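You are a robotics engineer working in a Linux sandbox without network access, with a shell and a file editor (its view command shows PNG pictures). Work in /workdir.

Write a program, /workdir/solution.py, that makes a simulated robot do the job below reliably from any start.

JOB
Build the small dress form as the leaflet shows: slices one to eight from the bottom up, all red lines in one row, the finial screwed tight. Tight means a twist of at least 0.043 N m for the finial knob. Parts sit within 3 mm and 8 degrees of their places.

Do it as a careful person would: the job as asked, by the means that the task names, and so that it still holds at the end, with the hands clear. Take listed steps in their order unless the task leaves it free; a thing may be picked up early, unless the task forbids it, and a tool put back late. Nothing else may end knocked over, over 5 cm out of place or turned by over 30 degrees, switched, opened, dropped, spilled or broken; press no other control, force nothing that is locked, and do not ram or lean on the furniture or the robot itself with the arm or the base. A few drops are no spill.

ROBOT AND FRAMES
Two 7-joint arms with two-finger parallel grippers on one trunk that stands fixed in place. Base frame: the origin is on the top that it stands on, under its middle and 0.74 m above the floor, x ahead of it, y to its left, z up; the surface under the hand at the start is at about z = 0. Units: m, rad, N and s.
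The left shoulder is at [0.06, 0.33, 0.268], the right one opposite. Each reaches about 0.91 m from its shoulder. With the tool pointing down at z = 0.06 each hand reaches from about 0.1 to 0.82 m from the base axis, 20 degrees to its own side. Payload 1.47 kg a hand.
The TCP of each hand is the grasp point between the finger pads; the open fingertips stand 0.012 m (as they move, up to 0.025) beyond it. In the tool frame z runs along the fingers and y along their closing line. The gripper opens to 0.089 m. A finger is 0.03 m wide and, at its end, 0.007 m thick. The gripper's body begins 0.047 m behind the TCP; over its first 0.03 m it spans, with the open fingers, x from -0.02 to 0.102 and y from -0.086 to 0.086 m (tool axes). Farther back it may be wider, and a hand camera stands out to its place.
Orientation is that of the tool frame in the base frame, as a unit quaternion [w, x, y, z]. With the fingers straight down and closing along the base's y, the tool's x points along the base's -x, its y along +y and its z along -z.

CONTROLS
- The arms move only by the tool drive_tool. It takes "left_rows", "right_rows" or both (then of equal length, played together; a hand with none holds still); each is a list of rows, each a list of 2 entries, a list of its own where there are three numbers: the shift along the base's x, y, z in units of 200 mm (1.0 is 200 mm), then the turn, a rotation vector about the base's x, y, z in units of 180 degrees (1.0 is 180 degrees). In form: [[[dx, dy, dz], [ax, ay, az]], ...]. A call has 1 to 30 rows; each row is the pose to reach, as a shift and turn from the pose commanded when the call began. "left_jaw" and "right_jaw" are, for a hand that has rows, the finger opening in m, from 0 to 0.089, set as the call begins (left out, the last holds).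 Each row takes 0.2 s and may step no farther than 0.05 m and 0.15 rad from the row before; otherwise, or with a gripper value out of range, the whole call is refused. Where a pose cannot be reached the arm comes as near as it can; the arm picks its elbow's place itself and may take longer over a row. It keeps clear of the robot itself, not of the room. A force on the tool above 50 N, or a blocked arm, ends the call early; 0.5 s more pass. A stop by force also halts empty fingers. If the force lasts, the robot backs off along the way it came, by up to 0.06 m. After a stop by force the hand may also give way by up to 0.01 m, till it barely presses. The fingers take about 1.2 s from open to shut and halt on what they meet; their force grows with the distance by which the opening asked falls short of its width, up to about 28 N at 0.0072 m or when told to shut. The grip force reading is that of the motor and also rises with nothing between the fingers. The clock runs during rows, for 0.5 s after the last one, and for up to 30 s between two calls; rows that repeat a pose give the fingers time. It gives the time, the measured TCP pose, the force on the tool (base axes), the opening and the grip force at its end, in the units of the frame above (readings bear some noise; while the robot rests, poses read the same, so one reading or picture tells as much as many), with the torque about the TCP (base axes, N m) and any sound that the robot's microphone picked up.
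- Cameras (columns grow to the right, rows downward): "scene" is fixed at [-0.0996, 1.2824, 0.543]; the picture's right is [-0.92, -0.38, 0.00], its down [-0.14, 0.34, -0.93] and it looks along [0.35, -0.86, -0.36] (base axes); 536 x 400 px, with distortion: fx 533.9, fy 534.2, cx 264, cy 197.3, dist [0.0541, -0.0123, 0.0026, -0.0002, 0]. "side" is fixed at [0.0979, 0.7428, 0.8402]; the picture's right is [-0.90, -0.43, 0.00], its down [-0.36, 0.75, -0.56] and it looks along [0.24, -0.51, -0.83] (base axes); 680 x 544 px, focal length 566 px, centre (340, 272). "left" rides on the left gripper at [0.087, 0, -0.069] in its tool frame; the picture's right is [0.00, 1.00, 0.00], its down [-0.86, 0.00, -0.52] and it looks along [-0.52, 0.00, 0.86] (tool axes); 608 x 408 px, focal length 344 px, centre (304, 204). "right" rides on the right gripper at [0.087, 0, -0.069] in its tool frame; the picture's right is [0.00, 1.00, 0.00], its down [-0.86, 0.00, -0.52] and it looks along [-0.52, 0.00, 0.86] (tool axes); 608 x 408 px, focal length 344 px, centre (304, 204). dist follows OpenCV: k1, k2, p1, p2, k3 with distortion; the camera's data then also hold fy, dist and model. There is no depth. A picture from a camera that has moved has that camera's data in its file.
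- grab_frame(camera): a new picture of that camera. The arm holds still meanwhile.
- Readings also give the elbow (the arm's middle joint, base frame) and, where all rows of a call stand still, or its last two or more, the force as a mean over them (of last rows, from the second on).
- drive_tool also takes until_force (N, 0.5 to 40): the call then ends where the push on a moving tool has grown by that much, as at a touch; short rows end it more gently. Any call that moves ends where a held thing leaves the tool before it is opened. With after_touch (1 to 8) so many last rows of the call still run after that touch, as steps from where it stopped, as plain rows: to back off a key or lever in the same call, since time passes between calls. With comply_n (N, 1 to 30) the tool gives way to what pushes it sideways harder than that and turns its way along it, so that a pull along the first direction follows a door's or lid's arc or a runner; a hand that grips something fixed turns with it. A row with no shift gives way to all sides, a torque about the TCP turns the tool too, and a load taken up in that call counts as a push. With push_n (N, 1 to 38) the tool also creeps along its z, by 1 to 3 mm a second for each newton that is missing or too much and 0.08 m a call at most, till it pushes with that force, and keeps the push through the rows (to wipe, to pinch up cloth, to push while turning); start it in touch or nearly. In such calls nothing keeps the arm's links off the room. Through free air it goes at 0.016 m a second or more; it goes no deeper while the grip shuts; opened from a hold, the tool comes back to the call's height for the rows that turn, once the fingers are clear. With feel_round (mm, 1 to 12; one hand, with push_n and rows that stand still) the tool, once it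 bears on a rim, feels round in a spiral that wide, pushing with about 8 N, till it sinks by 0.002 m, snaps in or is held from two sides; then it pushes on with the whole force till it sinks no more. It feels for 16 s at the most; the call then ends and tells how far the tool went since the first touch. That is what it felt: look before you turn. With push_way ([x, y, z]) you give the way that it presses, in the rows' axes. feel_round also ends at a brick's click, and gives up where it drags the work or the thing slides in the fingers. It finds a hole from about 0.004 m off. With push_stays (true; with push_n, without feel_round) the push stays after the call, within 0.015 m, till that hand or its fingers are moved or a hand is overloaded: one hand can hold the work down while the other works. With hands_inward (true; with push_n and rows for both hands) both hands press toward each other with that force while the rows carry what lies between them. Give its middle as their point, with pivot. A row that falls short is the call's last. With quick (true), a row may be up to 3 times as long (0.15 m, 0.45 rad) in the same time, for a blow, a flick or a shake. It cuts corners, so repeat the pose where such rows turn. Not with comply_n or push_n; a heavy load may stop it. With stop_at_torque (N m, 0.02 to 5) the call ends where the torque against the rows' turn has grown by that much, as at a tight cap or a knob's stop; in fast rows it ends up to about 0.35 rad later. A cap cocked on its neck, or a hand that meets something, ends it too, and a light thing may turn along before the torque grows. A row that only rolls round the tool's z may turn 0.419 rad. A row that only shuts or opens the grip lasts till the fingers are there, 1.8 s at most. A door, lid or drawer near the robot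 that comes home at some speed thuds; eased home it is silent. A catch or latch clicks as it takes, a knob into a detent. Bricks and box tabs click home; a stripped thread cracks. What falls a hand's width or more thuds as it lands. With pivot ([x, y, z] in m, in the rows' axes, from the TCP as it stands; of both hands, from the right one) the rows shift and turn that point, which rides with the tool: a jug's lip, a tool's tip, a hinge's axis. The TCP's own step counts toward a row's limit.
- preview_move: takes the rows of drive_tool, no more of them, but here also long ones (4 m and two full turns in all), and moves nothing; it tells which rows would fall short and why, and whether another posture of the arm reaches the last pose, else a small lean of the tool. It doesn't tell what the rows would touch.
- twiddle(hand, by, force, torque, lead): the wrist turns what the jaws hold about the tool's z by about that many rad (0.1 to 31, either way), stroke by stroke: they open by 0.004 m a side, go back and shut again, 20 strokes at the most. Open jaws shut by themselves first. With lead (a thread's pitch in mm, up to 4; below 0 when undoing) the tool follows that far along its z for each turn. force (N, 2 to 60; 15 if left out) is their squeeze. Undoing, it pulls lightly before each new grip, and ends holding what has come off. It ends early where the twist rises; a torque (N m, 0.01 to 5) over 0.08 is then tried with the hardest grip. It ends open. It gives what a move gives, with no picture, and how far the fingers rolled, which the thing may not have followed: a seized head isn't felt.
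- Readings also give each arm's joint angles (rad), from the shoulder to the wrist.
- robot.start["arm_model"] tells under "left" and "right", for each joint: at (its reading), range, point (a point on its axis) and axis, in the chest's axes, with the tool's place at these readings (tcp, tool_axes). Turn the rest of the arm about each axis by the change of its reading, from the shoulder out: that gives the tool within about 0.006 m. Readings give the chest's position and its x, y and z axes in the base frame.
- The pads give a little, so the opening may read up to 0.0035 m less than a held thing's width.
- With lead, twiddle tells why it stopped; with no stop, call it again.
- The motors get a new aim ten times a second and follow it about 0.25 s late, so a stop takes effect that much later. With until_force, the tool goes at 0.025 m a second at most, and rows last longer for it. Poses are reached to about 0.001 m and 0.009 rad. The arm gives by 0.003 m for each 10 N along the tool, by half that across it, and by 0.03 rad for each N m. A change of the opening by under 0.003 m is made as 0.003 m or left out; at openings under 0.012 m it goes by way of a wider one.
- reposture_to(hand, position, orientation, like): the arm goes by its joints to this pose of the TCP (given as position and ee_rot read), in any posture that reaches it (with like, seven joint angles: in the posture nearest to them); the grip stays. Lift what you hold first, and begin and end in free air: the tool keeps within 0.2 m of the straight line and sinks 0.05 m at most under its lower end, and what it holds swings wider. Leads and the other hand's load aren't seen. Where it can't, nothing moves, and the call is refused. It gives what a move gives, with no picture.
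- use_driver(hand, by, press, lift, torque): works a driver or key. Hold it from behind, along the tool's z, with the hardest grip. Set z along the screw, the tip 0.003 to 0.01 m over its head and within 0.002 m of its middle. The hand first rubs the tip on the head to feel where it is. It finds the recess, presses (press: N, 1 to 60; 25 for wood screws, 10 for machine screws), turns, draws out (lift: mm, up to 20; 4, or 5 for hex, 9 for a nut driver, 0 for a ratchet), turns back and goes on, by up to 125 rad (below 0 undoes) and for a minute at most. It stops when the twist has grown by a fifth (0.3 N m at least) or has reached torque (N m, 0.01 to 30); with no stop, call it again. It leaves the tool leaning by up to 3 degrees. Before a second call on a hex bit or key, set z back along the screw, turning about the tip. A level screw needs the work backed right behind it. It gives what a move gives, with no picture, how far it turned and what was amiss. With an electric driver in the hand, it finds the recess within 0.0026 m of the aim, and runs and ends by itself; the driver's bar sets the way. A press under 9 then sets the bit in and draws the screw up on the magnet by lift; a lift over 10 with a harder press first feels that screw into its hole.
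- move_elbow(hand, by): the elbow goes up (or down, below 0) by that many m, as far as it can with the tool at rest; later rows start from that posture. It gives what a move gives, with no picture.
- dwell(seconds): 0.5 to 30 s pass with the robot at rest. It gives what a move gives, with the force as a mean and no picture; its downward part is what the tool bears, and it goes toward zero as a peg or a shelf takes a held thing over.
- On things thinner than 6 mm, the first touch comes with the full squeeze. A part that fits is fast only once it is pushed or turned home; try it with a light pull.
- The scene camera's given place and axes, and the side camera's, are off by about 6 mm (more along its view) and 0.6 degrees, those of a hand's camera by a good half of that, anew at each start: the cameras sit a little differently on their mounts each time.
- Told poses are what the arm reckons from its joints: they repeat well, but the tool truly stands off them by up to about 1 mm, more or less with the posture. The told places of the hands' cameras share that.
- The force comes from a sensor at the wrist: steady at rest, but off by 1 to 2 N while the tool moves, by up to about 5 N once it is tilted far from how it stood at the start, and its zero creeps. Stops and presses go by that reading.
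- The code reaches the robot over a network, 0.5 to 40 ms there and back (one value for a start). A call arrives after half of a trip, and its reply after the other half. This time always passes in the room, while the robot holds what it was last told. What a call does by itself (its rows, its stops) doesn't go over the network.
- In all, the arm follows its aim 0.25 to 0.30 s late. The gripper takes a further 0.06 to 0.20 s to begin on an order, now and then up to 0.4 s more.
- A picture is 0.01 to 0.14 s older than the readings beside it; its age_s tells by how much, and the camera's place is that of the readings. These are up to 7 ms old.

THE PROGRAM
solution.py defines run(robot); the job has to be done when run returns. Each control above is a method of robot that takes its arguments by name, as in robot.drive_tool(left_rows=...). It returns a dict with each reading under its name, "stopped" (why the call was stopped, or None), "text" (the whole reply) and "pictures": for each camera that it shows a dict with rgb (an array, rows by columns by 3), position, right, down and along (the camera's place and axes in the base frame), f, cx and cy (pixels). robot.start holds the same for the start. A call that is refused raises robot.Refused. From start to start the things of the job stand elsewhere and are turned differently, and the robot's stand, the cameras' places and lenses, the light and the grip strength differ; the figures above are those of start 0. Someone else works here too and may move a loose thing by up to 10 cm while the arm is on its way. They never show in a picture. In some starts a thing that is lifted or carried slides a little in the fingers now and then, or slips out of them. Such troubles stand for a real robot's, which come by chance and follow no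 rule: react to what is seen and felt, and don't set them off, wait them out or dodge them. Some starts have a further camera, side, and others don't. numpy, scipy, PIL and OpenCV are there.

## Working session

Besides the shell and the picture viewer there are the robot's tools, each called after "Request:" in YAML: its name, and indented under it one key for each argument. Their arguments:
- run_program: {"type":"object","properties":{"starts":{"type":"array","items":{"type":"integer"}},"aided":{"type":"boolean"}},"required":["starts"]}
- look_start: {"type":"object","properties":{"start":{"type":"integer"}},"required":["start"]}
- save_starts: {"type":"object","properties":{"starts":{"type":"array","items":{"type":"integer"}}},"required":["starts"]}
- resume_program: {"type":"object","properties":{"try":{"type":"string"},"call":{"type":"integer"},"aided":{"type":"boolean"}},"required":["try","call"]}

Start 0 reads:
time: 0.0
left_position: [0.4933, 0.4239, 0.2854]
left_ee_rot: [0.0, 0.0, 1.0, 0.0]
left_wrist_force: [0.0, 0.0, 0.0]
left_moment: [0.0, 0.0, 0.0]
left_grip_width: 0.0888
left_gripper_force: 0.0
left_joint angles: [-1.456, -0.3, 1.11, 1.997, 0.279, 1.292, 2.7]
left_elbow: [0.0991, 0.2609, 0.5551]
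right_position: [0.459, -0.0589, 0.2485]
right_ee_rot: [0.0, -0.001, 1.0, 0.0]
right_wrist_force: [0.0, 0.0, 0.0]
right_moment: [0.0, 0.0, 0.0]
right_grip_width: 0.0888
right_gripper_force: 0.1
right_joint angles: [0.501, 0.03, 0.096, 1.948, -0.003, 1.166, -2.543]
right_elbow: [0.111, -0.2959, 0.5591]
chest position: [-0.0001, -0.0001, 0.2679]
chest axes: [[1.0, 0.0004, 0.0], [-0.0004, 1.0, 0.0], [0.0, 0.0, 1.0]]
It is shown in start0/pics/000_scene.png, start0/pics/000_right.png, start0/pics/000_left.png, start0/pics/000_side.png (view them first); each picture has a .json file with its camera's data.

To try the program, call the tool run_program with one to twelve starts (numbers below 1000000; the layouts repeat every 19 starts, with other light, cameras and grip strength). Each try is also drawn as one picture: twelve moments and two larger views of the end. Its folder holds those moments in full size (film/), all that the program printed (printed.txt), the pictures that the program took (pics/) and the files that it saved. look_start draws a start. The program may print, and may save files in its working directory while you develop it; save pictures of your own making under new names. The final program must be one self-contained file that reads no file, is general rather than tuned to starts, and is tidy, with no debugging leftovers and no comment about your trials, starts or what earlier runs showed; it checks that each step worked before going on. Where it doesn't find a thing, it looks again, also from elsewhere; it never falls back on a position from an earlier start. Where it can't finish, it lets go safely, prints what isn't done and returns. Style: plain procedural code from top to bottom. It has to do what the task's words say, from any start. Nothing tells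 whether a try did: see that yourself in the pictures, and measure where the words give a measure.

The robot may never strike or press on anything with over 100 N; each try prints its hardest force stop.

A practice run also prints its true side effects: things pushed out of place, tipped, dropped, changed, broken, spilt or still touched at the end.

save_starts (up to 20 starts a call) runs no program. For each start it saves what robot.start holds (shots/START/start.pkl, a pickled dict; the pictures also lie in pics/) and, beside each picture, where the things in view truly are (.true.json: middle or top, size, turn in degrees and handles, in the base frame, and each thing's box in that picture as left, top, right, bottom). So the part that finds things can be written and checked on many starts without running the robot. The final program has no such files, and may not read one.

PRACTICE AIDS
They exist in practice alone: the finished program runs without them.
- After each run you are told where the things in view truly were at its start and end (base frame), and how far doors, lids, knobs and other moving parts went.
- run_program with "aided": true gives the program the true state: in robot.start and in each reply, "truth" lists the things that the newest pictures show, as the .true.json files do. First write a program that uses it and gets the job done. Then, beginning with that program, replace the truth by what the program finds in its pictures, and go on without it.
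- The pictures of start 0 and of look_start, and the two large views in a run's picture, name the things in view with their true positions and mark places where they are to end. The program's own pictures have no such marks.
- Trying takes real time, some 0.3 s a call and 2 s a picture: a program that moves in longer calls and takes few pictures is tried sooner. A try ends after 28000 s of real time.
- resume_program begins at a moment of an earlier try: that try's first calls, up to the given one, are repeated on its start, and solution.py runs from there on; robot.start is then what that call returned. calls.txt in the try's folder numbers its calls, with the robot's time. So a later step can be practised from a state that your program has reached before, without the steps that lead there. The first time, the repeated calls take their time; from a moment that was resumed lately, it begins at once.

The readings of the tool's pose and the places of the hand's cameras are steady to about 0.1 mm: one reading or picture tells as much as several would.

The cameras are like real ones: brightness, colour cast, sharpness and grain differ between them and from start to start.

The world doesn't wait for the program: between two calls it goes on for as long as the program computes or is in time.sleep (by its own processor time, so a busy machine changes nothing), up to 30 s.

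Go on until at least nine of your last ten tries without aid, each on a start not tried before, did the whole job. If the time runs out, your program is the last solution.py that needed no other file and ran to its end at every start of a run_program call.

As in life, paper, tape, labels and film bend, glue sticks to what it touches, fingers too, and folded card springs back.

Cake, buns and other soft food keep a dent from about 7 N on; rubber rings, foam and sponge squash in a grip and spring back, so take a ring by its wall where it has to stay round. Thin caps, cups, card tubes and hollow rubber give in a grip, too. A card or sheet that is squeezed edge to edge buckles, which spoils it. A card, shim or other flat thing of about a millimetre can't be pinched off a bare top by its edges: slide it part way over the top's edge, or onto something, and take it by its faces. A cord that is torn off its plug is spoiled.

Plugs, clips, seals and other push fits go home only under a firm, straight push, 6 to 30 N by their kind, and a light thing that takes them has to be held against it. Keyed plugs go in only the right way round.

```bash
cd /workdir; ls -laR . | head -50; cat start0/pics/*.json; nproc; free -g; python3 -V
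```

```text
.:
total 16
drwxr-xr-x  4 agent agent 4096 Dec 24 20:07 .
drwxr-xr-x 22 root  root  4096 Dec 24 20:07 ..
drwxr-xr-x  2 agent agent 4096 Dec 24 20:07 pics
drwxr-xr-x  3 agent agent 4096 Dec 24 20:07 start0

./pics:
total 8
drwxr-xr-x 2 agent agent 4096 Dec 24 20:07 .
drwxr-xr-x 4 agent agent 4096 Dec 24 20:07 ..

./start0:
total 12
drwxr-xr-x 3 agent agent 4096 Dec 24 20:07 .
drwxr-xr-x 4 agent agent 4096 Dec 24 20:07 ..
drwxr-xr-x 2 agent agent 4096 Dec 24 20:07 pics

./start0/pics:
total 1464
drwxr-xr-x 2 agent agent   4096 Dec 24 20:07 .
drwxr-xr-x 3 agent agent   4096 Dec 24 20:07 ..
-rw-r--r-- 1 agent agent    196 Jan  1  1970 000_left.json
-rw-r--r-- 1 agent agent 281337 Jan  1  1970 000_left.png
-rw-r--r-- 1 agent agent    196 Jan  1  1970 000_right.json
-rw-r--r-- 1 agent agent 332899 Jan  1  1970 000_right.png
-rw-r--r-- 1 agent agent    276 Jan  1  1970 000_scene.json
-rw-r--r-- 1 agent agent 349417 Jan  1  1970 000_scene.png
-rw-r--r-- 1 agent agent    197 Jan  1  1970 000_side.json
-rw-r--r-- 1 agent agent 502797 Jan  1  1970 000_side.png
{"position": [0.4067, 0.4234, 0.3544], "right": [-0.0005, 1.0, 0.0017], "down": [0.8559, -0.0004, 0.5172], "along": [0.5172, 0.0017, -0.8559], "f": 344.4, "cx": 304.0, "cy": 204.0, "age_s": 0.046}{"position": [0.3722, -0.0593, 0.3183], "right": [-0.0018, 1.0, 0.0012], "down": [0.8564, 0.0009, 0.5164], "along": [0.5164, 0.0019, -0.8564], "f": 344.4, "cx": 304.0, "cy": 204.0, "age_s": 0.047}{"position": [-0.0996, 1.2824, 0.543], "right": [-0.9246, -0.381, 0.0], "down": [-0.1384, 0.3358, -0.9317], "along": [0.355, -0.8614, -0.3632], "f": 533.9, "cx": 264.0, "cy": 197.3, "fy": 534.2, "dist": [0.0541, -0.0123, 0.0026, -0.0002, 0], "model": "radial", "age_s": 0.043}{"position": [0.0979, 0.7428, 0.8402], "right": [-0.901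, -0.4338, 0.0], "down": [-0.3592, 0.746, -0.5608], "along": [0.2433, -0.5053, -0.8279], "f": 565.6, "cx": 340.0, "cy": 272.0, "age_s": 0.028}2
               total        used        free      shared  buff/cache   available
Mem:               3           0           3           0           0           3
Swap:              0           0           0
Python 3.13.15
```

View /workdir/start0/pics/000_scene.png

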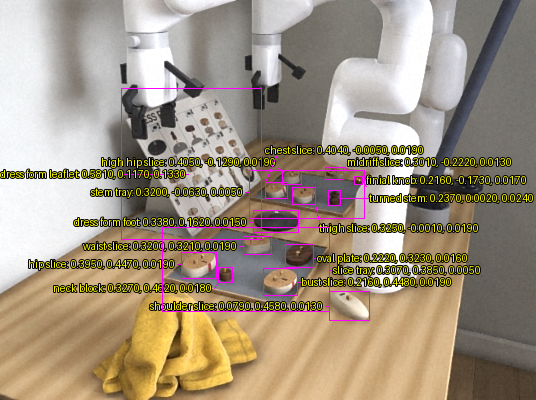

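View /workdir/start0/pics/000_right.png

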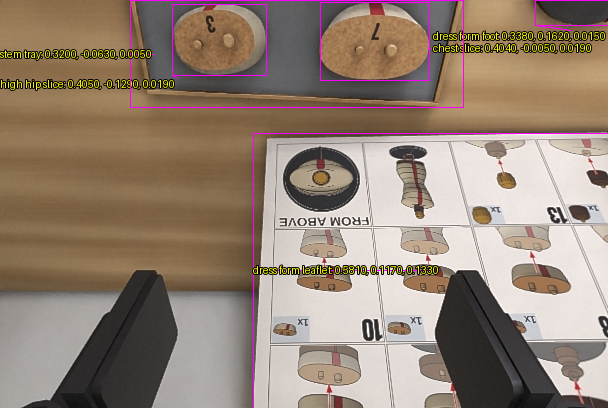

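View /workdir/start0/pics/000_left.png

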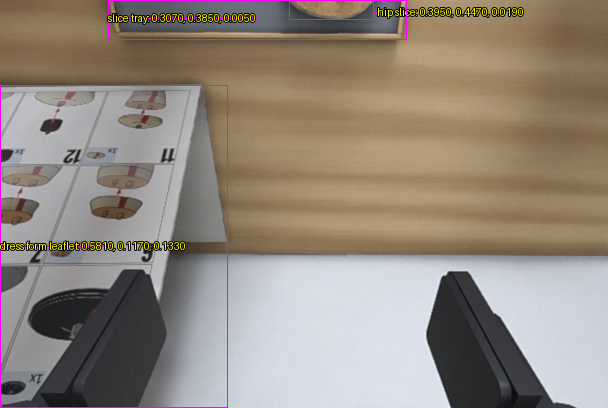

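View /workdir/start0/pics/000_side.png

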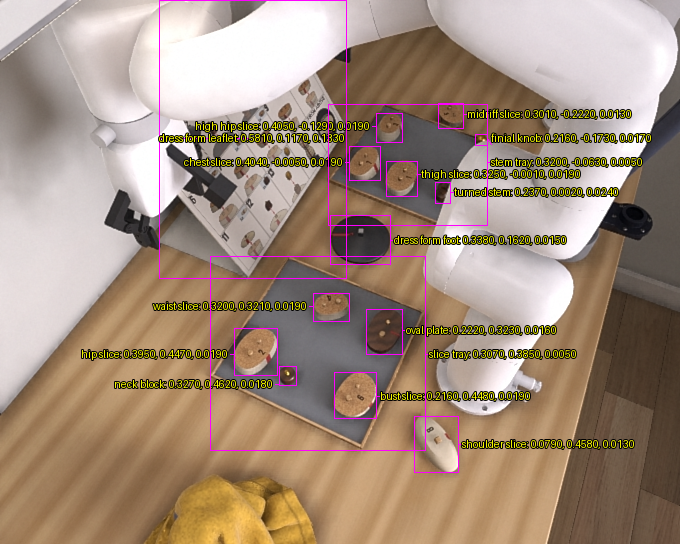

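Request:
save_starts:
  starts: [0,1,2,3,4,5,6,7,8,9,10,11,12,13,14,15,16,17,18]

```text
shots/0: start.pkl, pics/000_scene.true.json, pics/000_right.true.json, pics/000_left.true.json, pics/000_side.true.json
shots/1: start.pkl, pics/000_scene.true.json, pics/000_right.true.json, pics/000_left.true.json, pics/000_side.true.json
shots/2: start.pkl, pics/000_scene.true.json, pics/000_right.true.json, pics/000_left.true.json, pics/000_side.true.json
shots/3: start.pkl, pics/000_scene.true.json, pics/000_right.true.json, pics/000_left.true.json, pics/000_side.true.json
shots/4: start.pkl, pics/000_scene.true.json, pics/000_right.true.json, pics/000_left.true.json, pics/000_side.true.json
shots/5: start.pkl, pics/000_scene.true.json, pics/000_right.true.json, pics/000_left.true.json, pics/000_side.true.json
shots/6: start.pkl, pics/000_scene.true.json, pics/000_right.true.json, pics/000_left.true.json, pics/000_side.true.json
shots/7: start.pkl, pics/000_scene.true.json, pics/000_right.true.json, pics/000_left.true.json, pics/000_side.true.json
shots/8: start.pkl, pics/000_scene.true.json, pics/000_right.true.json, pics/000_left.true.json, pics/000_side.true.json
shots/9: start.pkl, pics/000_scene.true.json, pics/000_right.true.json, pics/000_left.true.json, pics/000_side.true.json
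shots/10: start.pkl, pics/000_scene.true.json, pics/000_right.true.json, pics/000_left.true.json, pics/000_side.true.json
shots/11: start.pkl, pics/000_scene.true.json, pics/000_right.true.json, pics/000_left.true.json, pics/000_side.true.json
shots/12: start.pkl, pics/000_scene.true.json, pics/000_right.true.json, pics/000_left.true.json, pics/000_side.true.json
shots/13: start.pkl, pics/000_scene.true.json, pics/000_right.true.json, pics/000_left.true.json, pics/000_side.true.json
shots/14: start.pkl, pics/000_scene.true.json, pics/000_right.true.json, pics/000_left.true.json, pics/000_side.true.json
shots/15: start.pkl, pics/000_scene.true.json, pics/000_right.true.json, pics/000_left.true.json, pics/000_side.true.json
shots/16: start.pkl, pics/000_scene.true.json, pics/000_right.true.json, pics/000_left.true.json, pics/000_side.true.json
shots/17: start.pkl, pics/000_scene.true.json, pics/000_right.true.json, pics/000_left.true.json, pics/000_side.true.json
shots/18: start.pkl, pics/000_scene.true.json, pics/000_right.true.json, pics/000_left.true.json, pics/000_side.true.json
```

```bash
cd /workdir; ls shots/0 shots/0/pics shots/1/pics; cat shots/0/pics/000_side.true.json; echo; python3 -c "
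import pickle
s=pickle.load(open('shots/0/start.pkl','rb'))
for k,v in s.items():
    if k=='pictures':
        for c,p in v.items(): print(c,{a:(b if a!='rgb' else b.shape) for a,b in p.items()})
    else: print(k,repr(v))
"; pip list 2>/dev/null
```

```text
shots/0:
pics
start.pkl

shots/0/pics:
000_left.json
000_left.png
000_left.true.json
000_right.json
000_right.png
000_right.true.json
000_scene.json
000_scene.png
000_scene.true.json
000_side.json
000_side.png
000_side.true.json

shots/1/pics:
000_left.json
000_left.png
000_left.true.json
000_right.json
000_right.png
000_right.true.json
000_scene.json
000_scene.png
000_scene.true.json
000_side.json
000_side.png
000_side.true.json
{"time_s": 0.0, "things": [{"name": "dress form foot", "centre": [0.338, 0.162, 0.015], "size": [0.11, 0.11, 0.03], "yaw": 110.0, "tilt": 0, "foot_top_z": [0.0, 0.03], "box": [330, 215, 390, 264]}, {"name": "turned stem", "centre": [0.237, 0.002, 0.024], "size": [0.028, 0.028, 0.036], "yaw": -93.0, "tilt": 0, "foot_top_z": [0.006, 0.042], "box": [435, 182, 450, 203]}, {"name": "oval plate", "centre": [0.222, 0.323, 0.016], "size": [0.08, 0.052, 0.02], "yaw": -90.0, "tilt": 0, "foot_top_z": [0.006, 0.026], "box": [366, 309, 402, 354]}, {"name": "thigh slice", "centre": [0.325, -0.001, 0.019], "size": [0.084, 0.056, 0.026], "yaw": -89.0, "tilt": 0, "foot_top_z": [0.006, 0.032], "box": [386, 161, 417, 196]}, {"name": "hip slice", "centre": [0.395, 0.447, 0.019], "size": [0.084, 0.056, 0.026], "yaw": -97.0, "tilt": 0, "foot_top_z": [0.006, 0.032], "box": [234, 328, 277, 375]}, {"name": "high hip slice", "centre": [0.405, -0.129, 0.019], "size": [0.077, 0.052, 0.026], "yaw": -84.0, "tilt": 0, "foot_top_z": [0.006, 0.032], "box": [376, 113, 402, 142]}, {"name": "waist slice", "centre": [0.32, 0.321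, 0.019], "size": [0.063, 0.042, 0.026], "yaw": 41.0, "tilt": 0, "foot_top_z": [0.006, 0.032], "box": [313, 293, 349, 321]}, {"name": "midriff slice", "centre": [0.301, -0.222, 0.013], "size": [0.066, 0.047, 0.026], "yaw": 136.0, "tilt": 0, "foot_top_z": [0.0, 0.026], "box": [438, 103, 463, 128]}, {"name": "bust slice", "centre": [0.216, 0.448, 0.019], "size": [0.075, 0.055, 0.026], "yaw": -99.0, "tilt": 0, "foot_top_z": [0.006, 0.032], "box": [334, 372, 376, 418]}, {"name": "chest slice", "centre": [0.404, -0.005, 0.019], "size": [0.086, 0.055, 0.026], "yaw": -91.0, "tilt": 0, "foot_top_z": [0.006, 0.032], "box": [349, 146, 380, 180]}, {"name": "shoulder slice", "centre": [0.079, 0.458, 0.013], "size": [0.089, 0.047, 0.026], "yaw": -35.0, "tilt": 0, "foot_top_z": [0.0, 0.026], "box": [414, 416, 458, 472]}, {"name": "neck block", "centre": [0.327, 0.462, 0.018], "size": [0.026, 0.026, 0.024], "yaw": -56.0, "tilt": 0, "foot_top_z": [0.006, 0.03], "box": [279, 366, 296, 385]}, {"name": "finial knob", "centre": [0.216, -0.173, 0.017], "size": [0.022, 0.022, 0.021], "yaw": -119.0, "tilt": 0, "foot_top_z": [0.006, 0.027], "box": [475, 134, 487, 145]}, {"name": "dress form leaflet", "centre": [0.581, 0.117, 0.133], "size": [0.42, 0.193, 0.265], "yaw": -89.0, "tilt": 0, "foot_top_z": [0.0, 0.265], "box": [159, 0, 346, 278]}, {"name": "stem tray", "centre": [0.32, -0.063, 0.005], "size": [0.256, 0.264, 0.01], "yaw": -93.0, "tilt": 0, "foot_top_z": [0.0, 0.01], "box": [328, 104, 487, 225]}, {"name": "slice tray", "centre": [0.307, 0.385, 0.005], "size": [0.256, 0.264, 0.01], "yaw": -90.0, "tilt": 0, "foot_top_z": [0.0, 0.01], "box": [210, 256, 425, 450]}]}
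stopped None
text 'time: 0.0\nleft_position: [0.4933, 0.4239, 0.2854]\nleft_ee_rot: [0.0, 0.0, 1.0, 0.0]\nleft_wrist_force: [0.0, 0.0, 0.0]\nleft_moment: [0.0, 0.0, 0.0]\nleft_grip_width: 0.0888\nleft_gripper_force: 0.0\nleft_joint angles: [-1.456, -0.3, 1.11, 1.997, 0.279, 1.292, 2.7]\nleft_elbow: [0.0991, 0.2609, 0.5551]\nright_position: [0.459, -0.0589, 0.2485]\nright_ee_rot: [0.0, -0.001, 1.0, 0.0]\nright_wrist_force: [0.0, 0.0, 0.0]\nright_moment: [0.0, 0.0, 0.0]\nright_grip_width: 0.0888\nright_gripper_force: 0.1\nright_joint angles: [0.501, 0.03, 0.096, 1.948, -0.003, 1.166, -2.543]\nright_elbow: [0.111, -0.2959, 0.5591]\nchest position: [-0.0001, -0.0001, 0.2679]\nchest axes: [[1.0, 0.0004, 0.0], [-0.0004, 1.0, 0.0], [0.0, 0.0, 1.0]]'
time 0.0
left_position [0.4933, 0.4239, 0.2854]
left_ee_rot [0.0, 0.0, 1.0, 0.0]
left_wrist_force [0.0, 0.0, 0.0]
left_moment [0.0, 0.0, 0.0]
left_grip_width 0.0888
left_gripper_force 0.0
left_joint angles [-1.456, -0.3, 1.11, 1.997, 0.279, 1.292, 2.7]
left_elbow [0.0991, 0.2609, 0.5551]
right_position [0.459, -0.0589, 0.2485]
right_ee_rot [0.0, -0.001, 1.0, 0.0]
right_wrist_force [0.0, 0.0, 0.0]
right_moment [0.0, 0.0, 0.0]
right_grip_width 0.0888
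right_gripper_force 0.1
right_joint angles [0.501, 0.03, 0.096, 1.948, -0.003, 1.166, -2.543]
right_elbow [0.111, -0.2959, 0.5591]
chest position [-0.0001, -0.0001, 0.2679]
chest axes [[1.0, 0.0004, 0.0], [-0.0004, 1.0, 0.0], [0.0, 0.0, 1.0]]
scene {'position': array([-0.0996,  1.2824,  0.543 ]), 'right': array([-0.9246, -0.381 ,  0.    ]), 'down': array([-0.1384,  0.3358, -0.9317]), 'along': array([ 0.355 , -0.8614, -0.3632]), 'f': 533.9, 'cx': 264.0, 'cy': 197.3, 'fy': 534.2, 'dist': array([ 0.0541, -0.0123,  0.0026, -0.0002,  0.    ]), 'model': 'radial', 'age_s': 0.043, 'rgb': (400, 536, 3)}
right {'position': array([ 0.3722, -0.0593,  0.3183]), 'right': array([-0.0018,  1.    ,  0.0012]), 'down': array([0.8564, 0.0009, 0.5164]), 'along': array([ 0.5164,  0.0019, -0.8564]), 'f': 344.4, 'cx': 304.0, 'cy': 204.0, 'age_s': 0.047, 'rgb': (408, 608, 3)}
left {'position': array([0.4067, 0.4234, 0.3544]), 'right': array([-5.0e-04,  1.0e+00,  1.7e-03]), 'down': array([ 8.559e-01, -4.000e-04,  5.172e-01]), 'along': array([ 0.5172,  0.0017, -0.8559]), 'f': 344.4, 'cx': 304.0, 'cy': 204.0, 'age_s': 0.046, 'rgb': (408, 608, 3)}
side {'position': array([0.0979, 0.7428, 0.8402]), 'right': array([-0.901 , -0.4338,  0.    ]), 'down': array([-0.3592,  0.746 , -0.5608]), 'along': array([ 0.2433, -0.5053, -0.8279]), 'f': 565.6, 'cx': 340.0, 'cy': 272.0, 'age_s': 0.028, 'rgb': (544, 680, 3)}
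arm_model {'left': {'at': [-1.45473, -0.2995, 1.11038, 1.99683, 0.27838, 1.29137, 2.69985], 'range': [[-3.05433, 3.05433], [-2.02458, 2.05949], [-3.05433, 3.05433], [-0.05236, 3.15905], [-3.05433, 3.05433], [-1.65806, 3.10669], [-3.05433, 3.05433]], 'point': [[0.06, 0.33, 0.0], [0.06, 0.33, 0.0], [0.05, 0.2442, 0.28], [0.0993, 0.2609, 0.2869], [0.4246, 0.391, 0.2641], [0.4246, 0.391, 0.2641], [0.4934, 0.4235, 0.1671]], 'axis': [[0.0, 0.0, -1.0], [-0.9933, 0.1158, 0.0], [0.0342, 0.293, -0.9555], [-0.3422, 0.9017, 0.2642], [-0.8692, -0.4106, 0.2756], [-0.4271, 0.9042, 0.0], [-0.0002, -0.0002, 1.0]], 'slides': [False, False, False, False, False, False, False], 'tcp': [0.4934, 0.4235, 0.0174], 'tool_axes': [[-1.0, 0.0004, -0.0002], [0.0004, 1.0, 0.0002], [0.0002, 0.0002, -1.0]]}, 'right': {'at': [0.50126, 0.02897, 0.09634, 1.94779, -0.00314, 1.16536, -2.54382], 'range': [[-3.05433, 3.05433], [-2.02458, 2.05949], [-3.05433, 3.05433], [-0.05236, 3.15905], [-3.05433, 3.05433], [-1.65806, 3.10669], [-3.05433, 3.05433]], 'point': [[0.06, -0.33, 0.0], [0.06, -0.33, 0.0], [0.0674, -0.3259, 0.2929], [0.1108, -0.2964, 0.2914], [0.3962, -0.102, 0.2274], [0.3962, -0.102, 0.2274], [0.4589, -0.0592, 0.1303]], 'axis': [[0.0, 0.0, 1.0], [-0.4805, 0.877, 0.0], [0.0254, 0.0139, 0.9996], [-0.5626, 0.8267, 0.0028], [0.7589, 0.5178, -0.3948], [-0.5636, 0.826, -0.0001], [-0.0003, -0.0003, -1.0]], 'slides': [False, False, False, False, False, False, False], 'tcp': [0.4589, -0.0592, -0.0195], 'tool_axes': [[-1.0, -0.0009, 0.0003], [-0.0009, 1.0, -0.0003], [-0.0003, -0.0003, -1.0]]}}
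```

```bash
cd /workdir; cat > lay.py <<'E'
import json,glob,pickle,numpy as np
for s in range(19):
    T={}
    for f in glob.glob(f'shots/{s}/pics/*.true.json'):
        for t in json.load(open(f))['things']: T[t['name']]=t
    st=pickle.load(open(f'shots/{s}/start.pkl','rb'))
    print('==',s,list(st['pictures']),st['left_position'],st['right_position'], st['chest position'])
    for n,t in T.items():
        ex={k:v for k,v in t.items() if k not in('name','centre','size','yaw','tilt','foot_top_z','box')}
        print('   %-20s'%n,t['centre'],t['size'],t['yaw'],t['tilt'],t['foot_top_z'],ex or '')
E
python3 lay.py > lay.txt; head -90 lay.txt; grep == lay.txt
```

```text
== 0 ['scene', 'right', 'left', 'side'] [0.4933, 0.4239, 0.2854] [0.459, -0.0589, 0.2485] [-0.0001, -0.0001, 0.2679]
   dress form foot      [0.338, 0.162, 0.015] [0.11, 0.11, 0.03] 110.0 0 [0.0, 0.03] 
   turned stem          [0.237, 0.002, 0.024] [0.028, 0.028, 0.036] -93.0 0 [0.006, 0.042] 
   oval plate           [0.222, 0.323, 0.016] [0.08, 0.052, 0.02] -90.0 0 [0.006, 0.026] 
   thigh slice          [0.325, -0.001, 0.019] [0.084, 0.056, 0.026] -89.0 0 [0.006, 0.032] 
   hip slice            [0.395, 0.447, 0.019] [0.084, 0.056, 0.026] -97.0 0 [0.006, 0.032] 
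   high hip slice       [0.405, -0.129, 0.019] [0.077, 0.052, 0.026] -84.0 0 [0.006, 0.032] 
   waist slice          [0.32, 0.321, 0.019] [0.063, 0.042, 0.026] 41.0 0 [0.006, 0.032] 
   midriff slice        [0.301, -0.222, 0.013] [0.066, 0.047, 0.026] 136.0 0 [0.0, 0.026] 
   bust slice           [0.216, 0.448, 0.019] [0.075, 0.055, 0.026] -99.0 0 [0.006, 0.032] 
   chest slice          [0.404, -0.005, 0.019] [0.086, 0.055, 0.026] -91.0 0 [0.006, 0.032] 
   shoulder slice       [0.079, 0.458, 0.013] [0.089, 0.047, 0.026] -35.0 0 [0.0, 0.026] 
   neck block           [0.327, 0.462, 0.018] [0.026, 0.026, 0.024] -56.0 0 [0.006, 0.03] 
   finial knob          [0.216, -0.173, 0.017] [0.022, 0.022, 0.021] -119.0 0 [0.006, 0.027] 
   dress form leaflet   [0.581, 0.117, 0.133] [0.42, 0.193, 0.265] -89.0 0 [0.0, 0.265] 
   stem tray            [0.32, -0.063, 0.005] [0.256, 0.264, 0.01] -93.0 0 [0.0, 0.01] 
   slice tray           [0.307, 0.385, 0.005] [0.256, 0.264, 0.01] -90.0 0 [0.0, 0.01] 
== 1 ['scene', 'right', 'left', 'side'] [0.3865, -0.0609, 0.3182] [0.4312, -0.4738, 0.2464] [-0.0001, -0.0003, 0.268]
   dress form foot      [0.283, -0.095, 0.015] [0.11, 0.11, 0.03] -95.0 0 [0.0, 0.03] 
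   turned stem          [0.262, -0.252, 0.024] [0.028, 0.028, 0.036] -98.0 0 [0.006, 0.042] 
   oval plate           [0.272, 0.073, 0.016] [0.08, 0.052, 0.02] -90.0 0 [0.006, 0.026] 
   thigh slice          [0.349, -0.263, 0.019] [0.084, 0.056, 0.026] -94.0 0 [0.006, 0.032] 
   hip slice            [0.445, 0.197, 0.019] [0.084, 0.056, 0.026] -97.0 0 [0.006, 0.032] 
   high hip slice       [0.419, -0.379, 0.019] [0.077, 0.052, 0.026] 68.0 0 [0.006, 0.032] 
   waist slice          [0.356, 0.073, 0.019] [0.063, 0.042, 0.026] -93.0 0 [0.006, 0.032] 
   midriff slice        [0.328, -0.386, 0.019] [0.066, 0.047, 0.026] -92.0 0 [0.006, 0.032] 
   bust slice           [0.136, 0.175, 0.013] [0.075, 0.055, 0.026] 75.0 0 [0.0, 0.026] 
   chest slice          [0.428, -0.274, 0.019] [0.086, 0.055, 0.026] -96.0 0 [0.006, 0.032] 
   shoulder slice       [0.335, 0.17, 0.019] [0.089, 0.047, 0.026] 158.0 0 [0.006, 0.032] 
   neck block           [0.414, 0.09, 0.018] [0.026, 0.026, 0.024] 126.0 0 [0.006, 0.03] 
   finial knob          [0.276, -0.351, 0.017] [0.022, 0.022, 0.021] 174.0 0 [0.006, 0.027] 
   stem tray            [0.339, -0.325, 0.005] [0.256, 0.264, 0.01] -98.0 0 [0.0, 0.01] 
   dress form leaflet   [0.616, -0.065, 0.133] [0.42, 0.193, 0.265] -89.0 0 [0.0, 0.265] 
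   slice tray           [0.357, 0.135, 0.005] [0.256, 0.264, 0.01] -90.0 0 [0.0, 0.01] 
== 2 ['scene', 'right', 'left', 'side'] [0.4488, 0.4091, 0.2383] [0.4616, -0.0302, 0.2775] [0.0, 0.0001, 0.268]
   dress form foot      [0.378, 0.207, 0.015] [0.11, 0.11, 0.03] 119.0 0 [0.0, 0.03] 
   turned stem          [0.162, 0.05, 0.018] [0.028, 0.028, 0.036] 171.0 0 [0.0, 0.036] 
   oval plate           [0.272, 0.373, 0.016] [0.08, 0.052, 0.02] -90.0 0 [0.006, 0.026] 
   thigh slice          [0.359, 0.047, 0.019] [0.084, 0.056, 0.026] -86.0 0 [0.006, 0.032] 
   hip slice            [0.445, 0.497, 0.019] [0.084, 0.056, 0.026] -97.0 0 [0.006, 0.032] 
   high hip slice       [0.384, -0.078, 0.019] [0.077, 0.052, 0.026] 144.0 0 [0.006, 0.032] 
   waist slice          [0.356, 0.373, 0.019] [0.063, 0.042, 0.026] -93.0 0 [0.006, 0.032] 
   midriff slice        [0.275, -0.002, 0.019] [0.066, 0.047, 0.026] 127.0 0 [0.006, 0.032] 
   bust slice           [0.153, 0.46, 0.013] [0.075, 0.055, 0.026] 119.0 0 [0.0, 0.026] 
   chest slice          [0.438, 0.047, 0.019] [0.086, 0.055, 0.026] -88.0 0 [0.006, 0.032] 
   shoulder slice       [0.346, 0.508, 0.019] [0.089, 0.047, 0.026] 95.0 0 [0.006, 0.032] 
   neck block           [0.458, 0.398, 0.018] [0.026, 0.026, 0.024] -50.0 0 [0.006, 0.03] 
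   finial knob          [0.311, -0.129, 0.017] [0.022, 0.022, 0.021] 114.0 0 [0.006, 0.027] 
   slice tray           [0.357, 0.435, 0.005] [0.256, 0.264, 0.01] -90.0 0 [0.0, 0.01] 
   dress form leaflet   [0.622, 0.242, 0.133] [0.42, 0.193, 0.265] -90.0 0 [0.0, 0.265] 
   stem tray            [0.357, -0.015, 0.005] [0.256, 0.264, 0.01] -90.0 0 [0.0, 0.01] 
== 3 ['scene', 'right', 'left', 'side'] [0.357, 0.2951, 0.3462] [0.4547, -0.0872, 0.2511] [-0.0001, 0.0001, 0.268]
   dress form foot      [0.245, 0.164, 0.015] [0.11, 0.11, 0.03] 15.0 0 [0.0, 0.03] 
   turned stem          [0.095, 0.008, 0.018] [0.028, 0.028, 0.036] -89.0 0 [0.0, 0.036] 
   oval plate           [0.222, 0.323, 0.016] [0.08, 0.052, 0.02] -90.0 0 [0.006, 0.026] 
   thigh slice          [0.25, -0.014, 0.019] [0.084, 0.056, 0.026] 83.0 0 [0.006, 0.032] 
   hip slice            [0.395, 0.447, 0.019] [0.084, 0.056, 0.026] -97.0 0 [0.006, 0.032] 
   high hip slice       [0.397, -0.145, 0.019] [0.077, 0.052, 0.026] -87.0 0 [0.006, 0.032] 
   waist slice          [0.306, 0.323, 0.019] [0.063, 0.042, 0.026] -93.0 0 [0.006, 0.032] 
   midriff slice        [0.32, -0.111, 0.019] [0.066, 0.047, 0.026] 83.0 0 [0.006, 0.032] 
   bust slice           [0.101, 0.454, 0.013] [0.075, 0.055, 0.026] 160.0 0 [0.0, 0.026] 
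   chest slice          [0.404, -0.021, 0.019] [0.086, 0.055, 0.026] -94.0 0 [0.006, 0.032] 
   shoulder slice       [0.306, 0.447, 0.019] [0.089, 0.047, 0.026] -82.0 0 [0.006, 0.032] 
   neck block           [0.417, 0.311, 0.018] [0.026, 0.026, 0.024] -157.0 0 [0.006, 0.03] 
   finial knob          [0.257, -0.106, 0.017] [0.022, 0.022, 0.021] 176.0 0 [0.006, 0.027] 
   stem tray            [0.316, -0.074, 0.005] [0.256, 0.264, 0.01] -96.0 0 [0.0, 0.01] 
   dress form leaflet   [0.578, 0.165, 0.133] [0.42, 0.193, 0.265] -90.0 0 [0.0, 0.265] 
   slice tray           [0.307, 0.385, 0.005] [0.256, 0.264, 0.01] -90.0 0 [0.0, 0.01] 
== 4 ['scene', 'right', 'left', 'side'] [0.2423, 0.6866, 0.2815] [0.5041, -0.001, 0.3077] [0.0, -0.0001, 0.2679]
   dress form foot      [0.278, 0.213, 0.015] [0.11, 0.11, 0.03] -135.0 0 [0.0, 0.03] 
   turned stem          [0.157, 0.067, 0.018] [0.028, 0.028, 0.036] 121.0 0 [0.0, 0.036] 
   oval plate           [0.272, 0.373, 0.016] [0.08, 0.052, 0.02] -90.0 0 [0.006, 0.026] 
   thigh slice          [0.359, 0.047, 0.019] [0.084, 0.056, 0.026] -86.0 0 [0.006, 0.032] 
   hip slice            [0.445, 0.497, 0.019] [0.084, 0.056, 0.026] -97.0 0 [0.006, 0.032] 
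   high hip slice       [0.444, -0.077, 0.019] [0.077, 0.052, 0.026] -81.0 0 [0.006, 0.032] 
   waist slice          [0.361, 0.345, 0.019] [0.063, 0.042, 0.026] -105.0 0 [0.006, 0.032] 
   midriff slice        [0.32, -0.057, 0.019] [0.066, 0.047, 0.026] 121.0 0 [0.006, 0.032] 
   bust slice           [0.161, 0.482, 0.013] [0.075, 0.055, 0.026] -59.0 0 [0.0, 0.026] 
   chest slice          [0.438, 0.047, 0.019] [0.086, 0.055, 0.026] -88.0 0 [0.006, 0.032] 
   shoulder slice       [0.356, 0.497, 0.019] [0.089, 0.047, 0.026] -82.0 0 [0.006, 0.032] 
   neck block           [0.425, 0.366, 0.018] [0.026, 0.026, 0.024] 154.0 0 [0.006, 0.03] 
   finial knob          [0.218, -0.162, 0.011] [0.022, 0.022, 0.021] 57.0 0 [0.0, 0.021] 
== 0 ['scene', 'right', 'left', 'side'] [0.4933, 0.4239, 0.2854] [0.459, -0.0589, 0.2485] [-0.0001, -0.0001, 0.2679]
== 1 ['scene', 'right', 'left', 'side'] [0.3865, -0.0609, 0.3182] [0.4312, -0.4738, 0.2464] [-0.0001, -0.0003, 0.268]
== 2 ['scene', 'right', 'left', 'side'] [0.4488, 0.4091, 0.2383] [0.4616, -0.0302, 0.2775] [0.0, 0.0001, 0.268]
== 3 ['scene', 'right', 'left', 'side'] [0.357, 0.2951, 0.3462] [0.4547, -0.0872, 0.2511] [-0.0001, 0.0001, 0.268]
== 4 ['scene', 'right', 'left', 'side'] [0.2423, 0.6866, 0.2815] [0.5041, -0.001, 0.3077] [0.0, -0.0001, 0.2679]Traceback (most recent call last):
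  File "/workdir/lay.py", line 10, in <module>
    print('   %-20s'%n,t['centre'],t['size'],t['yaw'],t['tilt'],t['foot_top_z'],ex or '')
                                   ~^^^^^^^^
KeyError: 'size'
```

```bash
cd /workdir; cat > lay.py <<'E'
import json,glob,pickle,numpy as np
A={}
for s in range(19):
    T={}
    for f in glob.glob(f'shots/{s}/pics/*.true.json'):
        for t in json.load(open(f))['things']:
            if 'size' in t or t['name'] not in T: T[t['name']]=t
    st=pickle.load(open(f'shots/{s}/start.pkl','rb'))
    print('==',s,list(st['pictures']),st['left_position'],st['right_position'], st['left_ee_rot'], st['right_ee_rot'])
    A[s]=T
    for n,t in T.items():
        if 'size' not in t or t['tilt']!=0 : print('    ',t)
names=list(A[0])
print(set(n for s in A for n in A[s]))
for n in names:
    print(n, set(tuple(A[s][n].get('size',())) for s in A if n in A[s]))
    print('   ', '; '.join('%d:%d,%d,%d%s'%(s,A[s][n]['centre'][0]*1000,A[s][n]['centre'][1]*1000,A[s][n].get('yaw',999),'*' if A[s][n].get('foot_top_z',[1])[0]==0 else '') for s in A if n in A[s]))
pickle.dump(A,open('truth0.pkl','wb'))
E
python3 lay.py
```

```text
== 0 ['scene', 'right', 'left', 'side'] [0.4933, 0.4239, 0.2854] [0.459, -0.0589, 0.2485] [0.0, 0.0, 1.0, 0.0] [0.0, -0.001, 1.0, 0.0]
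== 1 ['scene', 'right', 'left', 'side'] [0.3865, -0.0609, 0.3182] [0.4312, -0.4738, 0.2464] [0.0, 0.001, 1.0, 0.0] [-0.001, 0.001, 1.0, 0.001]
== 2 ['scene', 'right', 'left', 'side'] [0.4488, 0.4091, 0.2383] [0.4616, -0.0302, 0.2775] [0.0, -0.001, 1.0, 0.0] [0.0, -0.001, 1.0, 0.0]
== 3 ['scene', 'right', 'left', 'side'] [0.357, 0.2951, 0.3462] [0.4547, -0.0872, 0.2511] [0.001, -0.001, 1.0, -0.001] [0.0, 0.0, 1.0, 0.0]
== 4 ['scene', 'right', 'left', 'side'] [0.2423, 0.6866, 0.2815] [0.5041, -0.001, 0.3077] [0.0, 0.0, 1.0, 0.0] [0.001, 0.001, 1.0, 0.0]
     {'name': 'yellow t-shirt', 'centre': [0.341, 0.757, 0.032], 'corners': [[0.224, 0.71, 0.008], [0.297, 0.658, 0.002], [0.441, 0.828, 0.004], [0.392, 0.858, 0.004]], 'top_z': 0.111, 'own_corners': [[0.337, 0.836, 0.001], [0.345, 0.764, 0.001], [0.243, 0.708, 0.001], [0.418, 0.812, 0.001]], 'lies_open': 0.2, 'neck': [0.318, 0.673, 0.005], 'box': [443, 533, 477, 544]}
== 5 ['scene', 'right', 'left', 'side'] [0.3775, 0.1051, 0.3276] [0.3933, -0.2927, 0.347] [0.0, -0.001, 1.0, 0.0] [-0.001, -0.001, 1.0, 0.0]
== 6 ['scene', 'right', 'left', 'side'] [0.4237, 0.3351, 0.2456] [0.4539, -0.0925, 0.2431] [-0.001, -0.002, 1.0, 0.002] [0.0, 0.0, 1.0, 0.0]
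== 7 ['scene', 'right', 'left', 'side'] [0.4609, 0.0438, 0.2471] [0.3841, -0.2576, 0.3292] [0.0, -0.001, 1.0, 0.0] [0.001, -0.001, 1.0, 0.0]
== 8 ['scene', 'right', 'left', 'side'] [0.3864, 0.0616, 0.3183] [0.4489, -0.4572, 0.2504] [0.001, 0.0, 1.0, -0.001] [0.0, 0.0, 1.0, 0.0]
== 9 ['scene', 'right', 'left', 'side'] [0.1068, 0.7277, 0.3136] [0.5176, -0.0079, 0.3102] [0.001, 0.0, 1.0, 0.0] [0.001, 0.001, 1.0, 0.0]
     {'name': 'yellow t-shirt', 'centre': [0.241, 0.757, 0.032], 'corners': [[0.124, 0.71, 0.008], [0.197, 0.658, 0.002], [0.341, 0.828, 0.004], [0.292, 0.858, 0.004]], 'top_z': 0.111, 'own_corners': [[0.237, 0.836, 0.001], [0.245, 0.764, 0.001], [0.143, 0.708, 0.001], [0.318, 0.812, 0.001]], 'lies_open': 0.2, 'neck': [0.218, 0.673, 0.005], 'box': [112, 41, 154, 87]}
== 10 ['scene', 'right', 'left', 'side'] [0.3807, 0.0922, 0.3174] [0.5005, -0.3686, 0.2716] [0.0, 0.0, 1.0, 0.0] [0.0, -0.001, 1.0, -0.001]
== 11 ['scene', 'right', 'left', 'side'] [0.4731, 0.2489, 0.2417] [0.4448, -0.1273, 0.2542] [0.001, -0.001, 1.0, 0.0] [0.0, 0.0, 1.0, 0.0]
== 12 ['scene', 'right', 'left', 'side'] [0.438, 0.1497, 0.2468] [0.3571, -0.1609, 0.34] [0.0, 0.0, 1.0, 0.0] [0.0, 0.0, 1.0, 0.0]
== 13 ['scene', 'right', 'left', 'side'] [0.3844, 0.0765, 0.2953] [0.4749, -0.3105, 0.24] [0.0, -0.001, 1.0, 0.0] [0.0, 0.0, 1.0, 0.0]
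== 14 ['scene', 'right', 'left', 'side'] [0.379, 0.0978, 0.3008] [0.4432, -0.2626, 0.2603] [-0.002, -0.003, 1.0, 0.002] [0.0, 0.0, 1.0, 0.0]
== 15 ['scene', 'right', 'left', 'side'] [0.4153, 0.2037, 0.3132] [0.3598, -0.1552, 0.3164] [-0.001, 0.0, 1.0, 0.0] [0.0, 0.0, 1.0, 0.0]
== 16 ['scene', 'right', 'left', 'side'] [0.3852, 0.352, 0.2869] [0.461, -0.0459, 0.2486] [0.0, 0.0, 1.0, 0.0] [-0.001, 0.001, 1.0, 0.0]
== 17 ['scene', 'right', 'left', 'side'] [0.4231, 0.3404, 0.3004] [0.3874, -0.055, 0.3074] [-0.001, -0.001, 1.0, 0.003] [-0.001, 0.0, 1.0, 0.0]
== 18 ['scene', 'right', 'left', 'side'] [0.3804, 0.093, 0.2983] [0.4012, -0.2302, 0.3134] [0.0, 0.0, 1.0, 0.0] [0.0, -0.001, 1.0, 0.0]
{'high hip slice', 'waist slice', 'hip slice', 'thigh slice', 'finial knob', 'chest slice', 'yellow t-shirt', 'dress form foot', 'shoulder slice', 'neck block', 'turned stem', 'slice tray', 'oval plate', 'midriff slice', 'dress form leaflet', 'stem tray', 'bust slice'}
dress form foot {(0.11, 0.11, 0.03)}
    0:338,162,110*; 1:283,-95,-95*; 2:378,207,119*; 3:245,164,15*; 4:278,213,-135*; 5:292,7,-67*; 6:227,156,47*; 7:214,10,139*; 8:364,-36,-110*; 9:276,216,-70*; 10:388,9,-155*; 11:330,102,-100*; 12:351,104,-163*; 13:351,14,-15*; 14:254,15,24*; 15:345,114,8*; 16:316,217,-69*; 17:333,169,106*; 18:363,-1,-178*
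turned stem {(0.028, 0.028, 0.036)}
    0:237,2,-93; 1:262,-252,-98; 2:162,50,171*; 3:95,8,-89*; 4:157,67,121*; 5:259,-157,-28; 6:221,-3,-90; 7:83,-145,108*; 8:160,-137,-117*; 9:23,85,32*; 10:142,-106,-132*; 11:255,-55,-90; 12:138,-40,-145*; 13:145,-104,161*; 14:54,-158,-131*; 15:271,-53,-90; 16:127,42,119*; 17:201,-3,-89; 18:198,-158,79*
oval plate {(0.08, 0.052, 0.02)}
    0:222,323,-90; 1:272,73,-90; 2:272,373,-90; 3:222,323,-90; 4:272,373,-90; 5:272,173,-90; 6:222,323,-90; 7:172,173,-90; 8:271,122,-88; 9:172,373,-90; 10:272,173,-90; 11:272,273,-90; 12:272,273,-90; 13:266,173,-88; 14:172,173,-90; 15:272,273,-90; 16:272,373,-90; 17:222,323,-90; 18:272,173,-90
thigh slice {(0.084, 0.056, 0.026)}
    0:325,-1,-89; 1:349,-263,-94; 2:359,47,-86; 3:250,-14,83; 4:359,47,-86; 5:368,-158,-85; 6:309,-3,-86; 7:263,-159,-82; 8:359,-203,-86; 9:272,37,-87; 10:359,-153,-86; 11:340,-82,-104; 12:282,-101,-74; 13:376,-184,-91; 14:277,-164,-89; 15:359,-53,-86; 16:359,47,-86; 17:284,-10,2; 18:371,-163,-82
hip slice {(0.084, 0.056, 0.026)}
    0:395,447,-97; 1:445,197,-97; 2:445,497,-97; 3:395,447,-97; 4:445,497,-97; 5:456,191,97; 6:395,447,-97; 7:345,297,-97; 8:439,253,-95; 9:346,455,87; 10:445,297,-97; 11:445,397,-97; 12:445,397,-97; 13:436,301,-95; 14:345,297,-97; 15:445,397,-97; 16:445,497,-97; 17:395,447,-97; 18:445,297,-97
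high hip slice {(0.077, 0.052, 0.026)}
    0:405,-129,-84; 1:419,-379,68; 2:384,-78,144; 3:397,-145,-87; 4:444,-77,-81; 5:457,-280,-80; 6:392,-142,31; 7:172,-288,80; 8:444,-327,-81; 9:355,-89,-82; 10:444,-277,-81; 11:429,-179,-81; 12:444,-177,-81; 13:449,-283,161; 14:357,-292,-84; 15:338,-145,-15; 16:265,-68,-40; 17:339,-150,104; 18:465,-281,-77
waist slice {(0.063, 0.042, 0.026)}
    0:320,321,41; 1:356,73,-93; 2:356,373,-93; 3:306,323,-93; 4:361,345,-105; 5:356,173,-93; 6:305,311,124; 7:256,173,-93; 8:356,126,-91; 9:256,373,-93; 10:356,173,-93; 11:356,273,-93; 12:361,248,-25; 13:370,166,170; 14:242,148,-90; 15:353,248,176; 16:356,373,-93; 17:310,295,-108; 18:356,173,-93
midriff slice {(0.066, 0.047, 0.026)}
    0:301,-222,136*; 1:328,-386,-92; 2:275,-2,127; 3:320,-111,83; 4:320,-57,121; 5:361,-263,84; 6:287,-147,63; 7:338,-372,153*; 8:354,-327,-84; 9:248,-53,4; 10:267,-267,-15; 11:338,-179,-84; 12:354,-209,-152; 13:343,-279,115; 14:267,-288,-87; 15:248,-268,174*; 16:354,-77,-84; 17:208,-149,59; 18:375,-287,-80
bust slice {(0.075, 0.055, 0.026)}
    0:216,448,-99; 1:136,175,75*; 2:153,460,119*; 3:101,454,160*; 4:161,482,-59*; 5:285,311,-49; 6:95,442,151*; 7:59,212,-79*; 8:260,247,-97; 9:53,489,-168*; 10:120,216,-103*; 11:183,389,-20*; 12:266,398,-99; 13:184,286,74*; 14:68,197,18*; 15:285,428,178; 16:146,455,78*; 17:106,464,-31*; 18:154,229,8*
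chest slice {(0.086, 0.055, 0.026)}
    0:404,-5,-91; 1:428,-274,-96; 2:438,47,-88; 3:404,-21,-94; 4:438,47,-88; 5:447,-156,-87; 6:392,-21,-76; 7:334,-130,93; 8:457,-182,95; 9:352,35,-89; 10:438,-153,-88; 11:423,-55,-88; 12:438,-53,-88; 13:455,-192,-93; 14:357,-168,-91; 15:458,-141,96; 16:450,-12,119; 17:368,-2,-87; 18:450,-158,-84
shoulder slice {(0.089, 0.047, 0.026)}
    0:79,458,-35*; 1:335,170,158; 2:346,508,95; 3:306,447,-82; 4:356,497,-82; 5:168,271,-80*; 6:306,447,-82; 7:215,295,-99; 8:350,250,-80; 9:217,497,119; 10:307,279,-148; 11:356,397,-82; 12:356,397,-82; 13:347,299,-80; 14:200,290,-142; 15:144,440,-126*; 16:356,497,-82; 17:307,463,-87; 18:356,297,-82
neck block {(0.026, 0.026, 0.024)}
    0:327,462,-56; 1:414,90,126; 2:458,398,-50; 3:417,311,-157; 4:425,366,154; 5:370,306,-95; 6:415,353,163; 7:322,149,180; 8:466,156,28; 9:314,373,-3; 10:410,165,20; 11:430,279,66; 12:442,307,-44; 13:437,178,-89; 14:315,182,114; 15:414,282,89; 16:443,373,-90; 17:399,341,7; 18:438,143,-178
finial knob {(0.022, 0.022, 0.021)}
    0:216,-173,-119; 1:276,-351,174; 2:311,-129,114; 3:257,-106,176; 4:218,-162,57*; 5:271,-232,135; 6:416,-219,180*; 7:182,-213,-71; 8:462,-410,10*; 9:283,-137,131; 10:233,-367,163*; 11:230,-165,-117; 12:436,-264,54*; 13:278,-232,123; 14:168,-203,-51; 15:314,-269,-121*; 16:326,-159,-170*; 17:200,-66,149; 18:296,-340,19
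dress form leaflet {(0.42, 0.193, 0.265)}
    0:581,117,-89*; 1:616,-65,-89*; 2:622,242,-90*; 3:578,165,-90*; 4:619,255,-94*; 5:620,7,-89*; 6:571,134,-87*; 7:520,3,-90*; 8:630,-44,-89*; 9:521,210,-90*; 10:618,26,-86*; 11:618,129,-92*; 12:616,84,-87*; 13:626,9,-90*; 14:529,-1,-89*; 15:625,70,-89*; 16:617,224,-91*; 17:566,169,-90*; 18:632,36,-91*
stem tray {(0.256, 0.264, 0.01)}
    0:320,-63,-93*; 1:339,-325,-98*; 2:357,-15,-90*; 3:316,-74,-96*; 4:357,-15,-90*; 5:368,-220,-89*; 6:307,-65,-90*; 7:265,-221,-86*; 8:357,-265,-90*; 9:269,-26,-91*; 10:357,-215,-90*; 11:341,-117,-90*; 12:357,-115,-90*; 13:368,-246,-95*; 14:273,-226,-93*; 15:357,-115,-90*; 16:357,-15,-90*; 17:288,-65,-89*; 18:373,-225,-86*
slice tray {(0.256, 0.264, 0.01)}
    0:307,385,-90*; 1:357,135,-90*; 2:357,435,-90*; 3:307,385,-90*; 5:357,235,-90*; 6:307,385,-90*; 7:257,235,-90*; 8:354,188,-88*; 10:357,235,-90*; 11:357,335,-90*; 12:357,335,-90*; 13:350,237,-89*; 14:257,235,-90*; 15:357,335,-90*; 16:357,435,-90*; 17:307,385,-90*; 18:357,235,-90*
```

```bash
cd /workdir; mkdir -p v; python3 -c "
import pickle,numpy as np
from PIL import Image
ims=[]
for s in [1,2,4,7,9,14]:
    st=pickle.load(open(f'shots/{s}/start.pkl','rb'))
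    print(s,[(k,p['rgb'].shape,p['position'],p['f']) for k,p in st['pictures'].items()])
    ims.append(np.array(Image.fromarray(st['pictures']['side']['rgb']).resize((680,544))))
Image.fromarray(np.vstack([np.hstack(ims[:3]),np.hstack(ims[3:])])).save('v/a.png')
"
```

```text
1 [('scene', (400, 536, 3), array([0.2802, 0.6927, 0.4674]), 483.7), ('right', (408, 608, 3), array([ 0.3441, -0.4735,  0.3161]), 344.4), ('left', (408, 608, 3), array([ 0.2999, -0.0608,  0.3871]), 344.4), ('side', (544, 680, 3), array([ 0.0202, -0.0411,  0.9993]), 747.3)]
2 [('scene', (400, 536, 3), array([-0.0645,  0.8877,  0.4983]), 442.7), ('right', (408, 608, 3), array([ 0.3749, -0.0302,  0.3474]), 344.4), ('left', (408, 608, 3), array([0.362 , 0.409 , 0.3076]), 344.4), ('side', (544, 680, 3), array([-0.0315, -0.2087,  0.8302]), 719.7)]
4 [('scene', (400, 536, 3), array([-0.3507, -0.3071,  0.5215]), 533.9), ('right', (408, 608, 3), array([ 0.4173, -0.0009,  0.3775]), 344.4), ('left', (408, 608, 3), array([0.1559, 0.6865, 0.3507]), 344.4), ('side', (544, 680, 3), array([0.4872, 0.9757, 0.6955]), 747.3)]
7 [('scene', (400, 536, 3), array([0.3596, 0.7979, 0.4527]), 484.9), ('right', (408, 608, 3), array([ 0.2977, -0.2579,  0.3989]), 344.4), ('left', (408, 608, 3), array([0.3744, 0.0436, 0.3162]), 344.4), ('side', (544, 680, 3), array([-0.0714, -0.0571,  1.0235]), 747.3)]
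9 [('scene', (400, 536, 3), array([0.4287, 1.1805, 0.3659]), 533.9), ('right', (408, 608, 3), array([ 0.4308, -0.008 ,  0.3795]), 344.4), ('left', (408, 608, 3), array([0.0201, 0.728 , 0.3824]), 344.4), ('side', (544, 680, 3), array([-0.0552, -0.2228,  0.893 ]), 702.2)]
14 [('scene', (400, 536, 3), array([0.5125, 0.7774, 0.3889]), 504.4), ('right', (408, 608, 3), array([ 0.3565, -0.2625,  0.3303]), 344.4), ('left', (408, 608, 3), array([0.2927, 0.0972, 0.3701]), 344.4), ('side', (544, 680, 3), array([-0.1731, -0.3892,  0.8322]), 697.5)]
```

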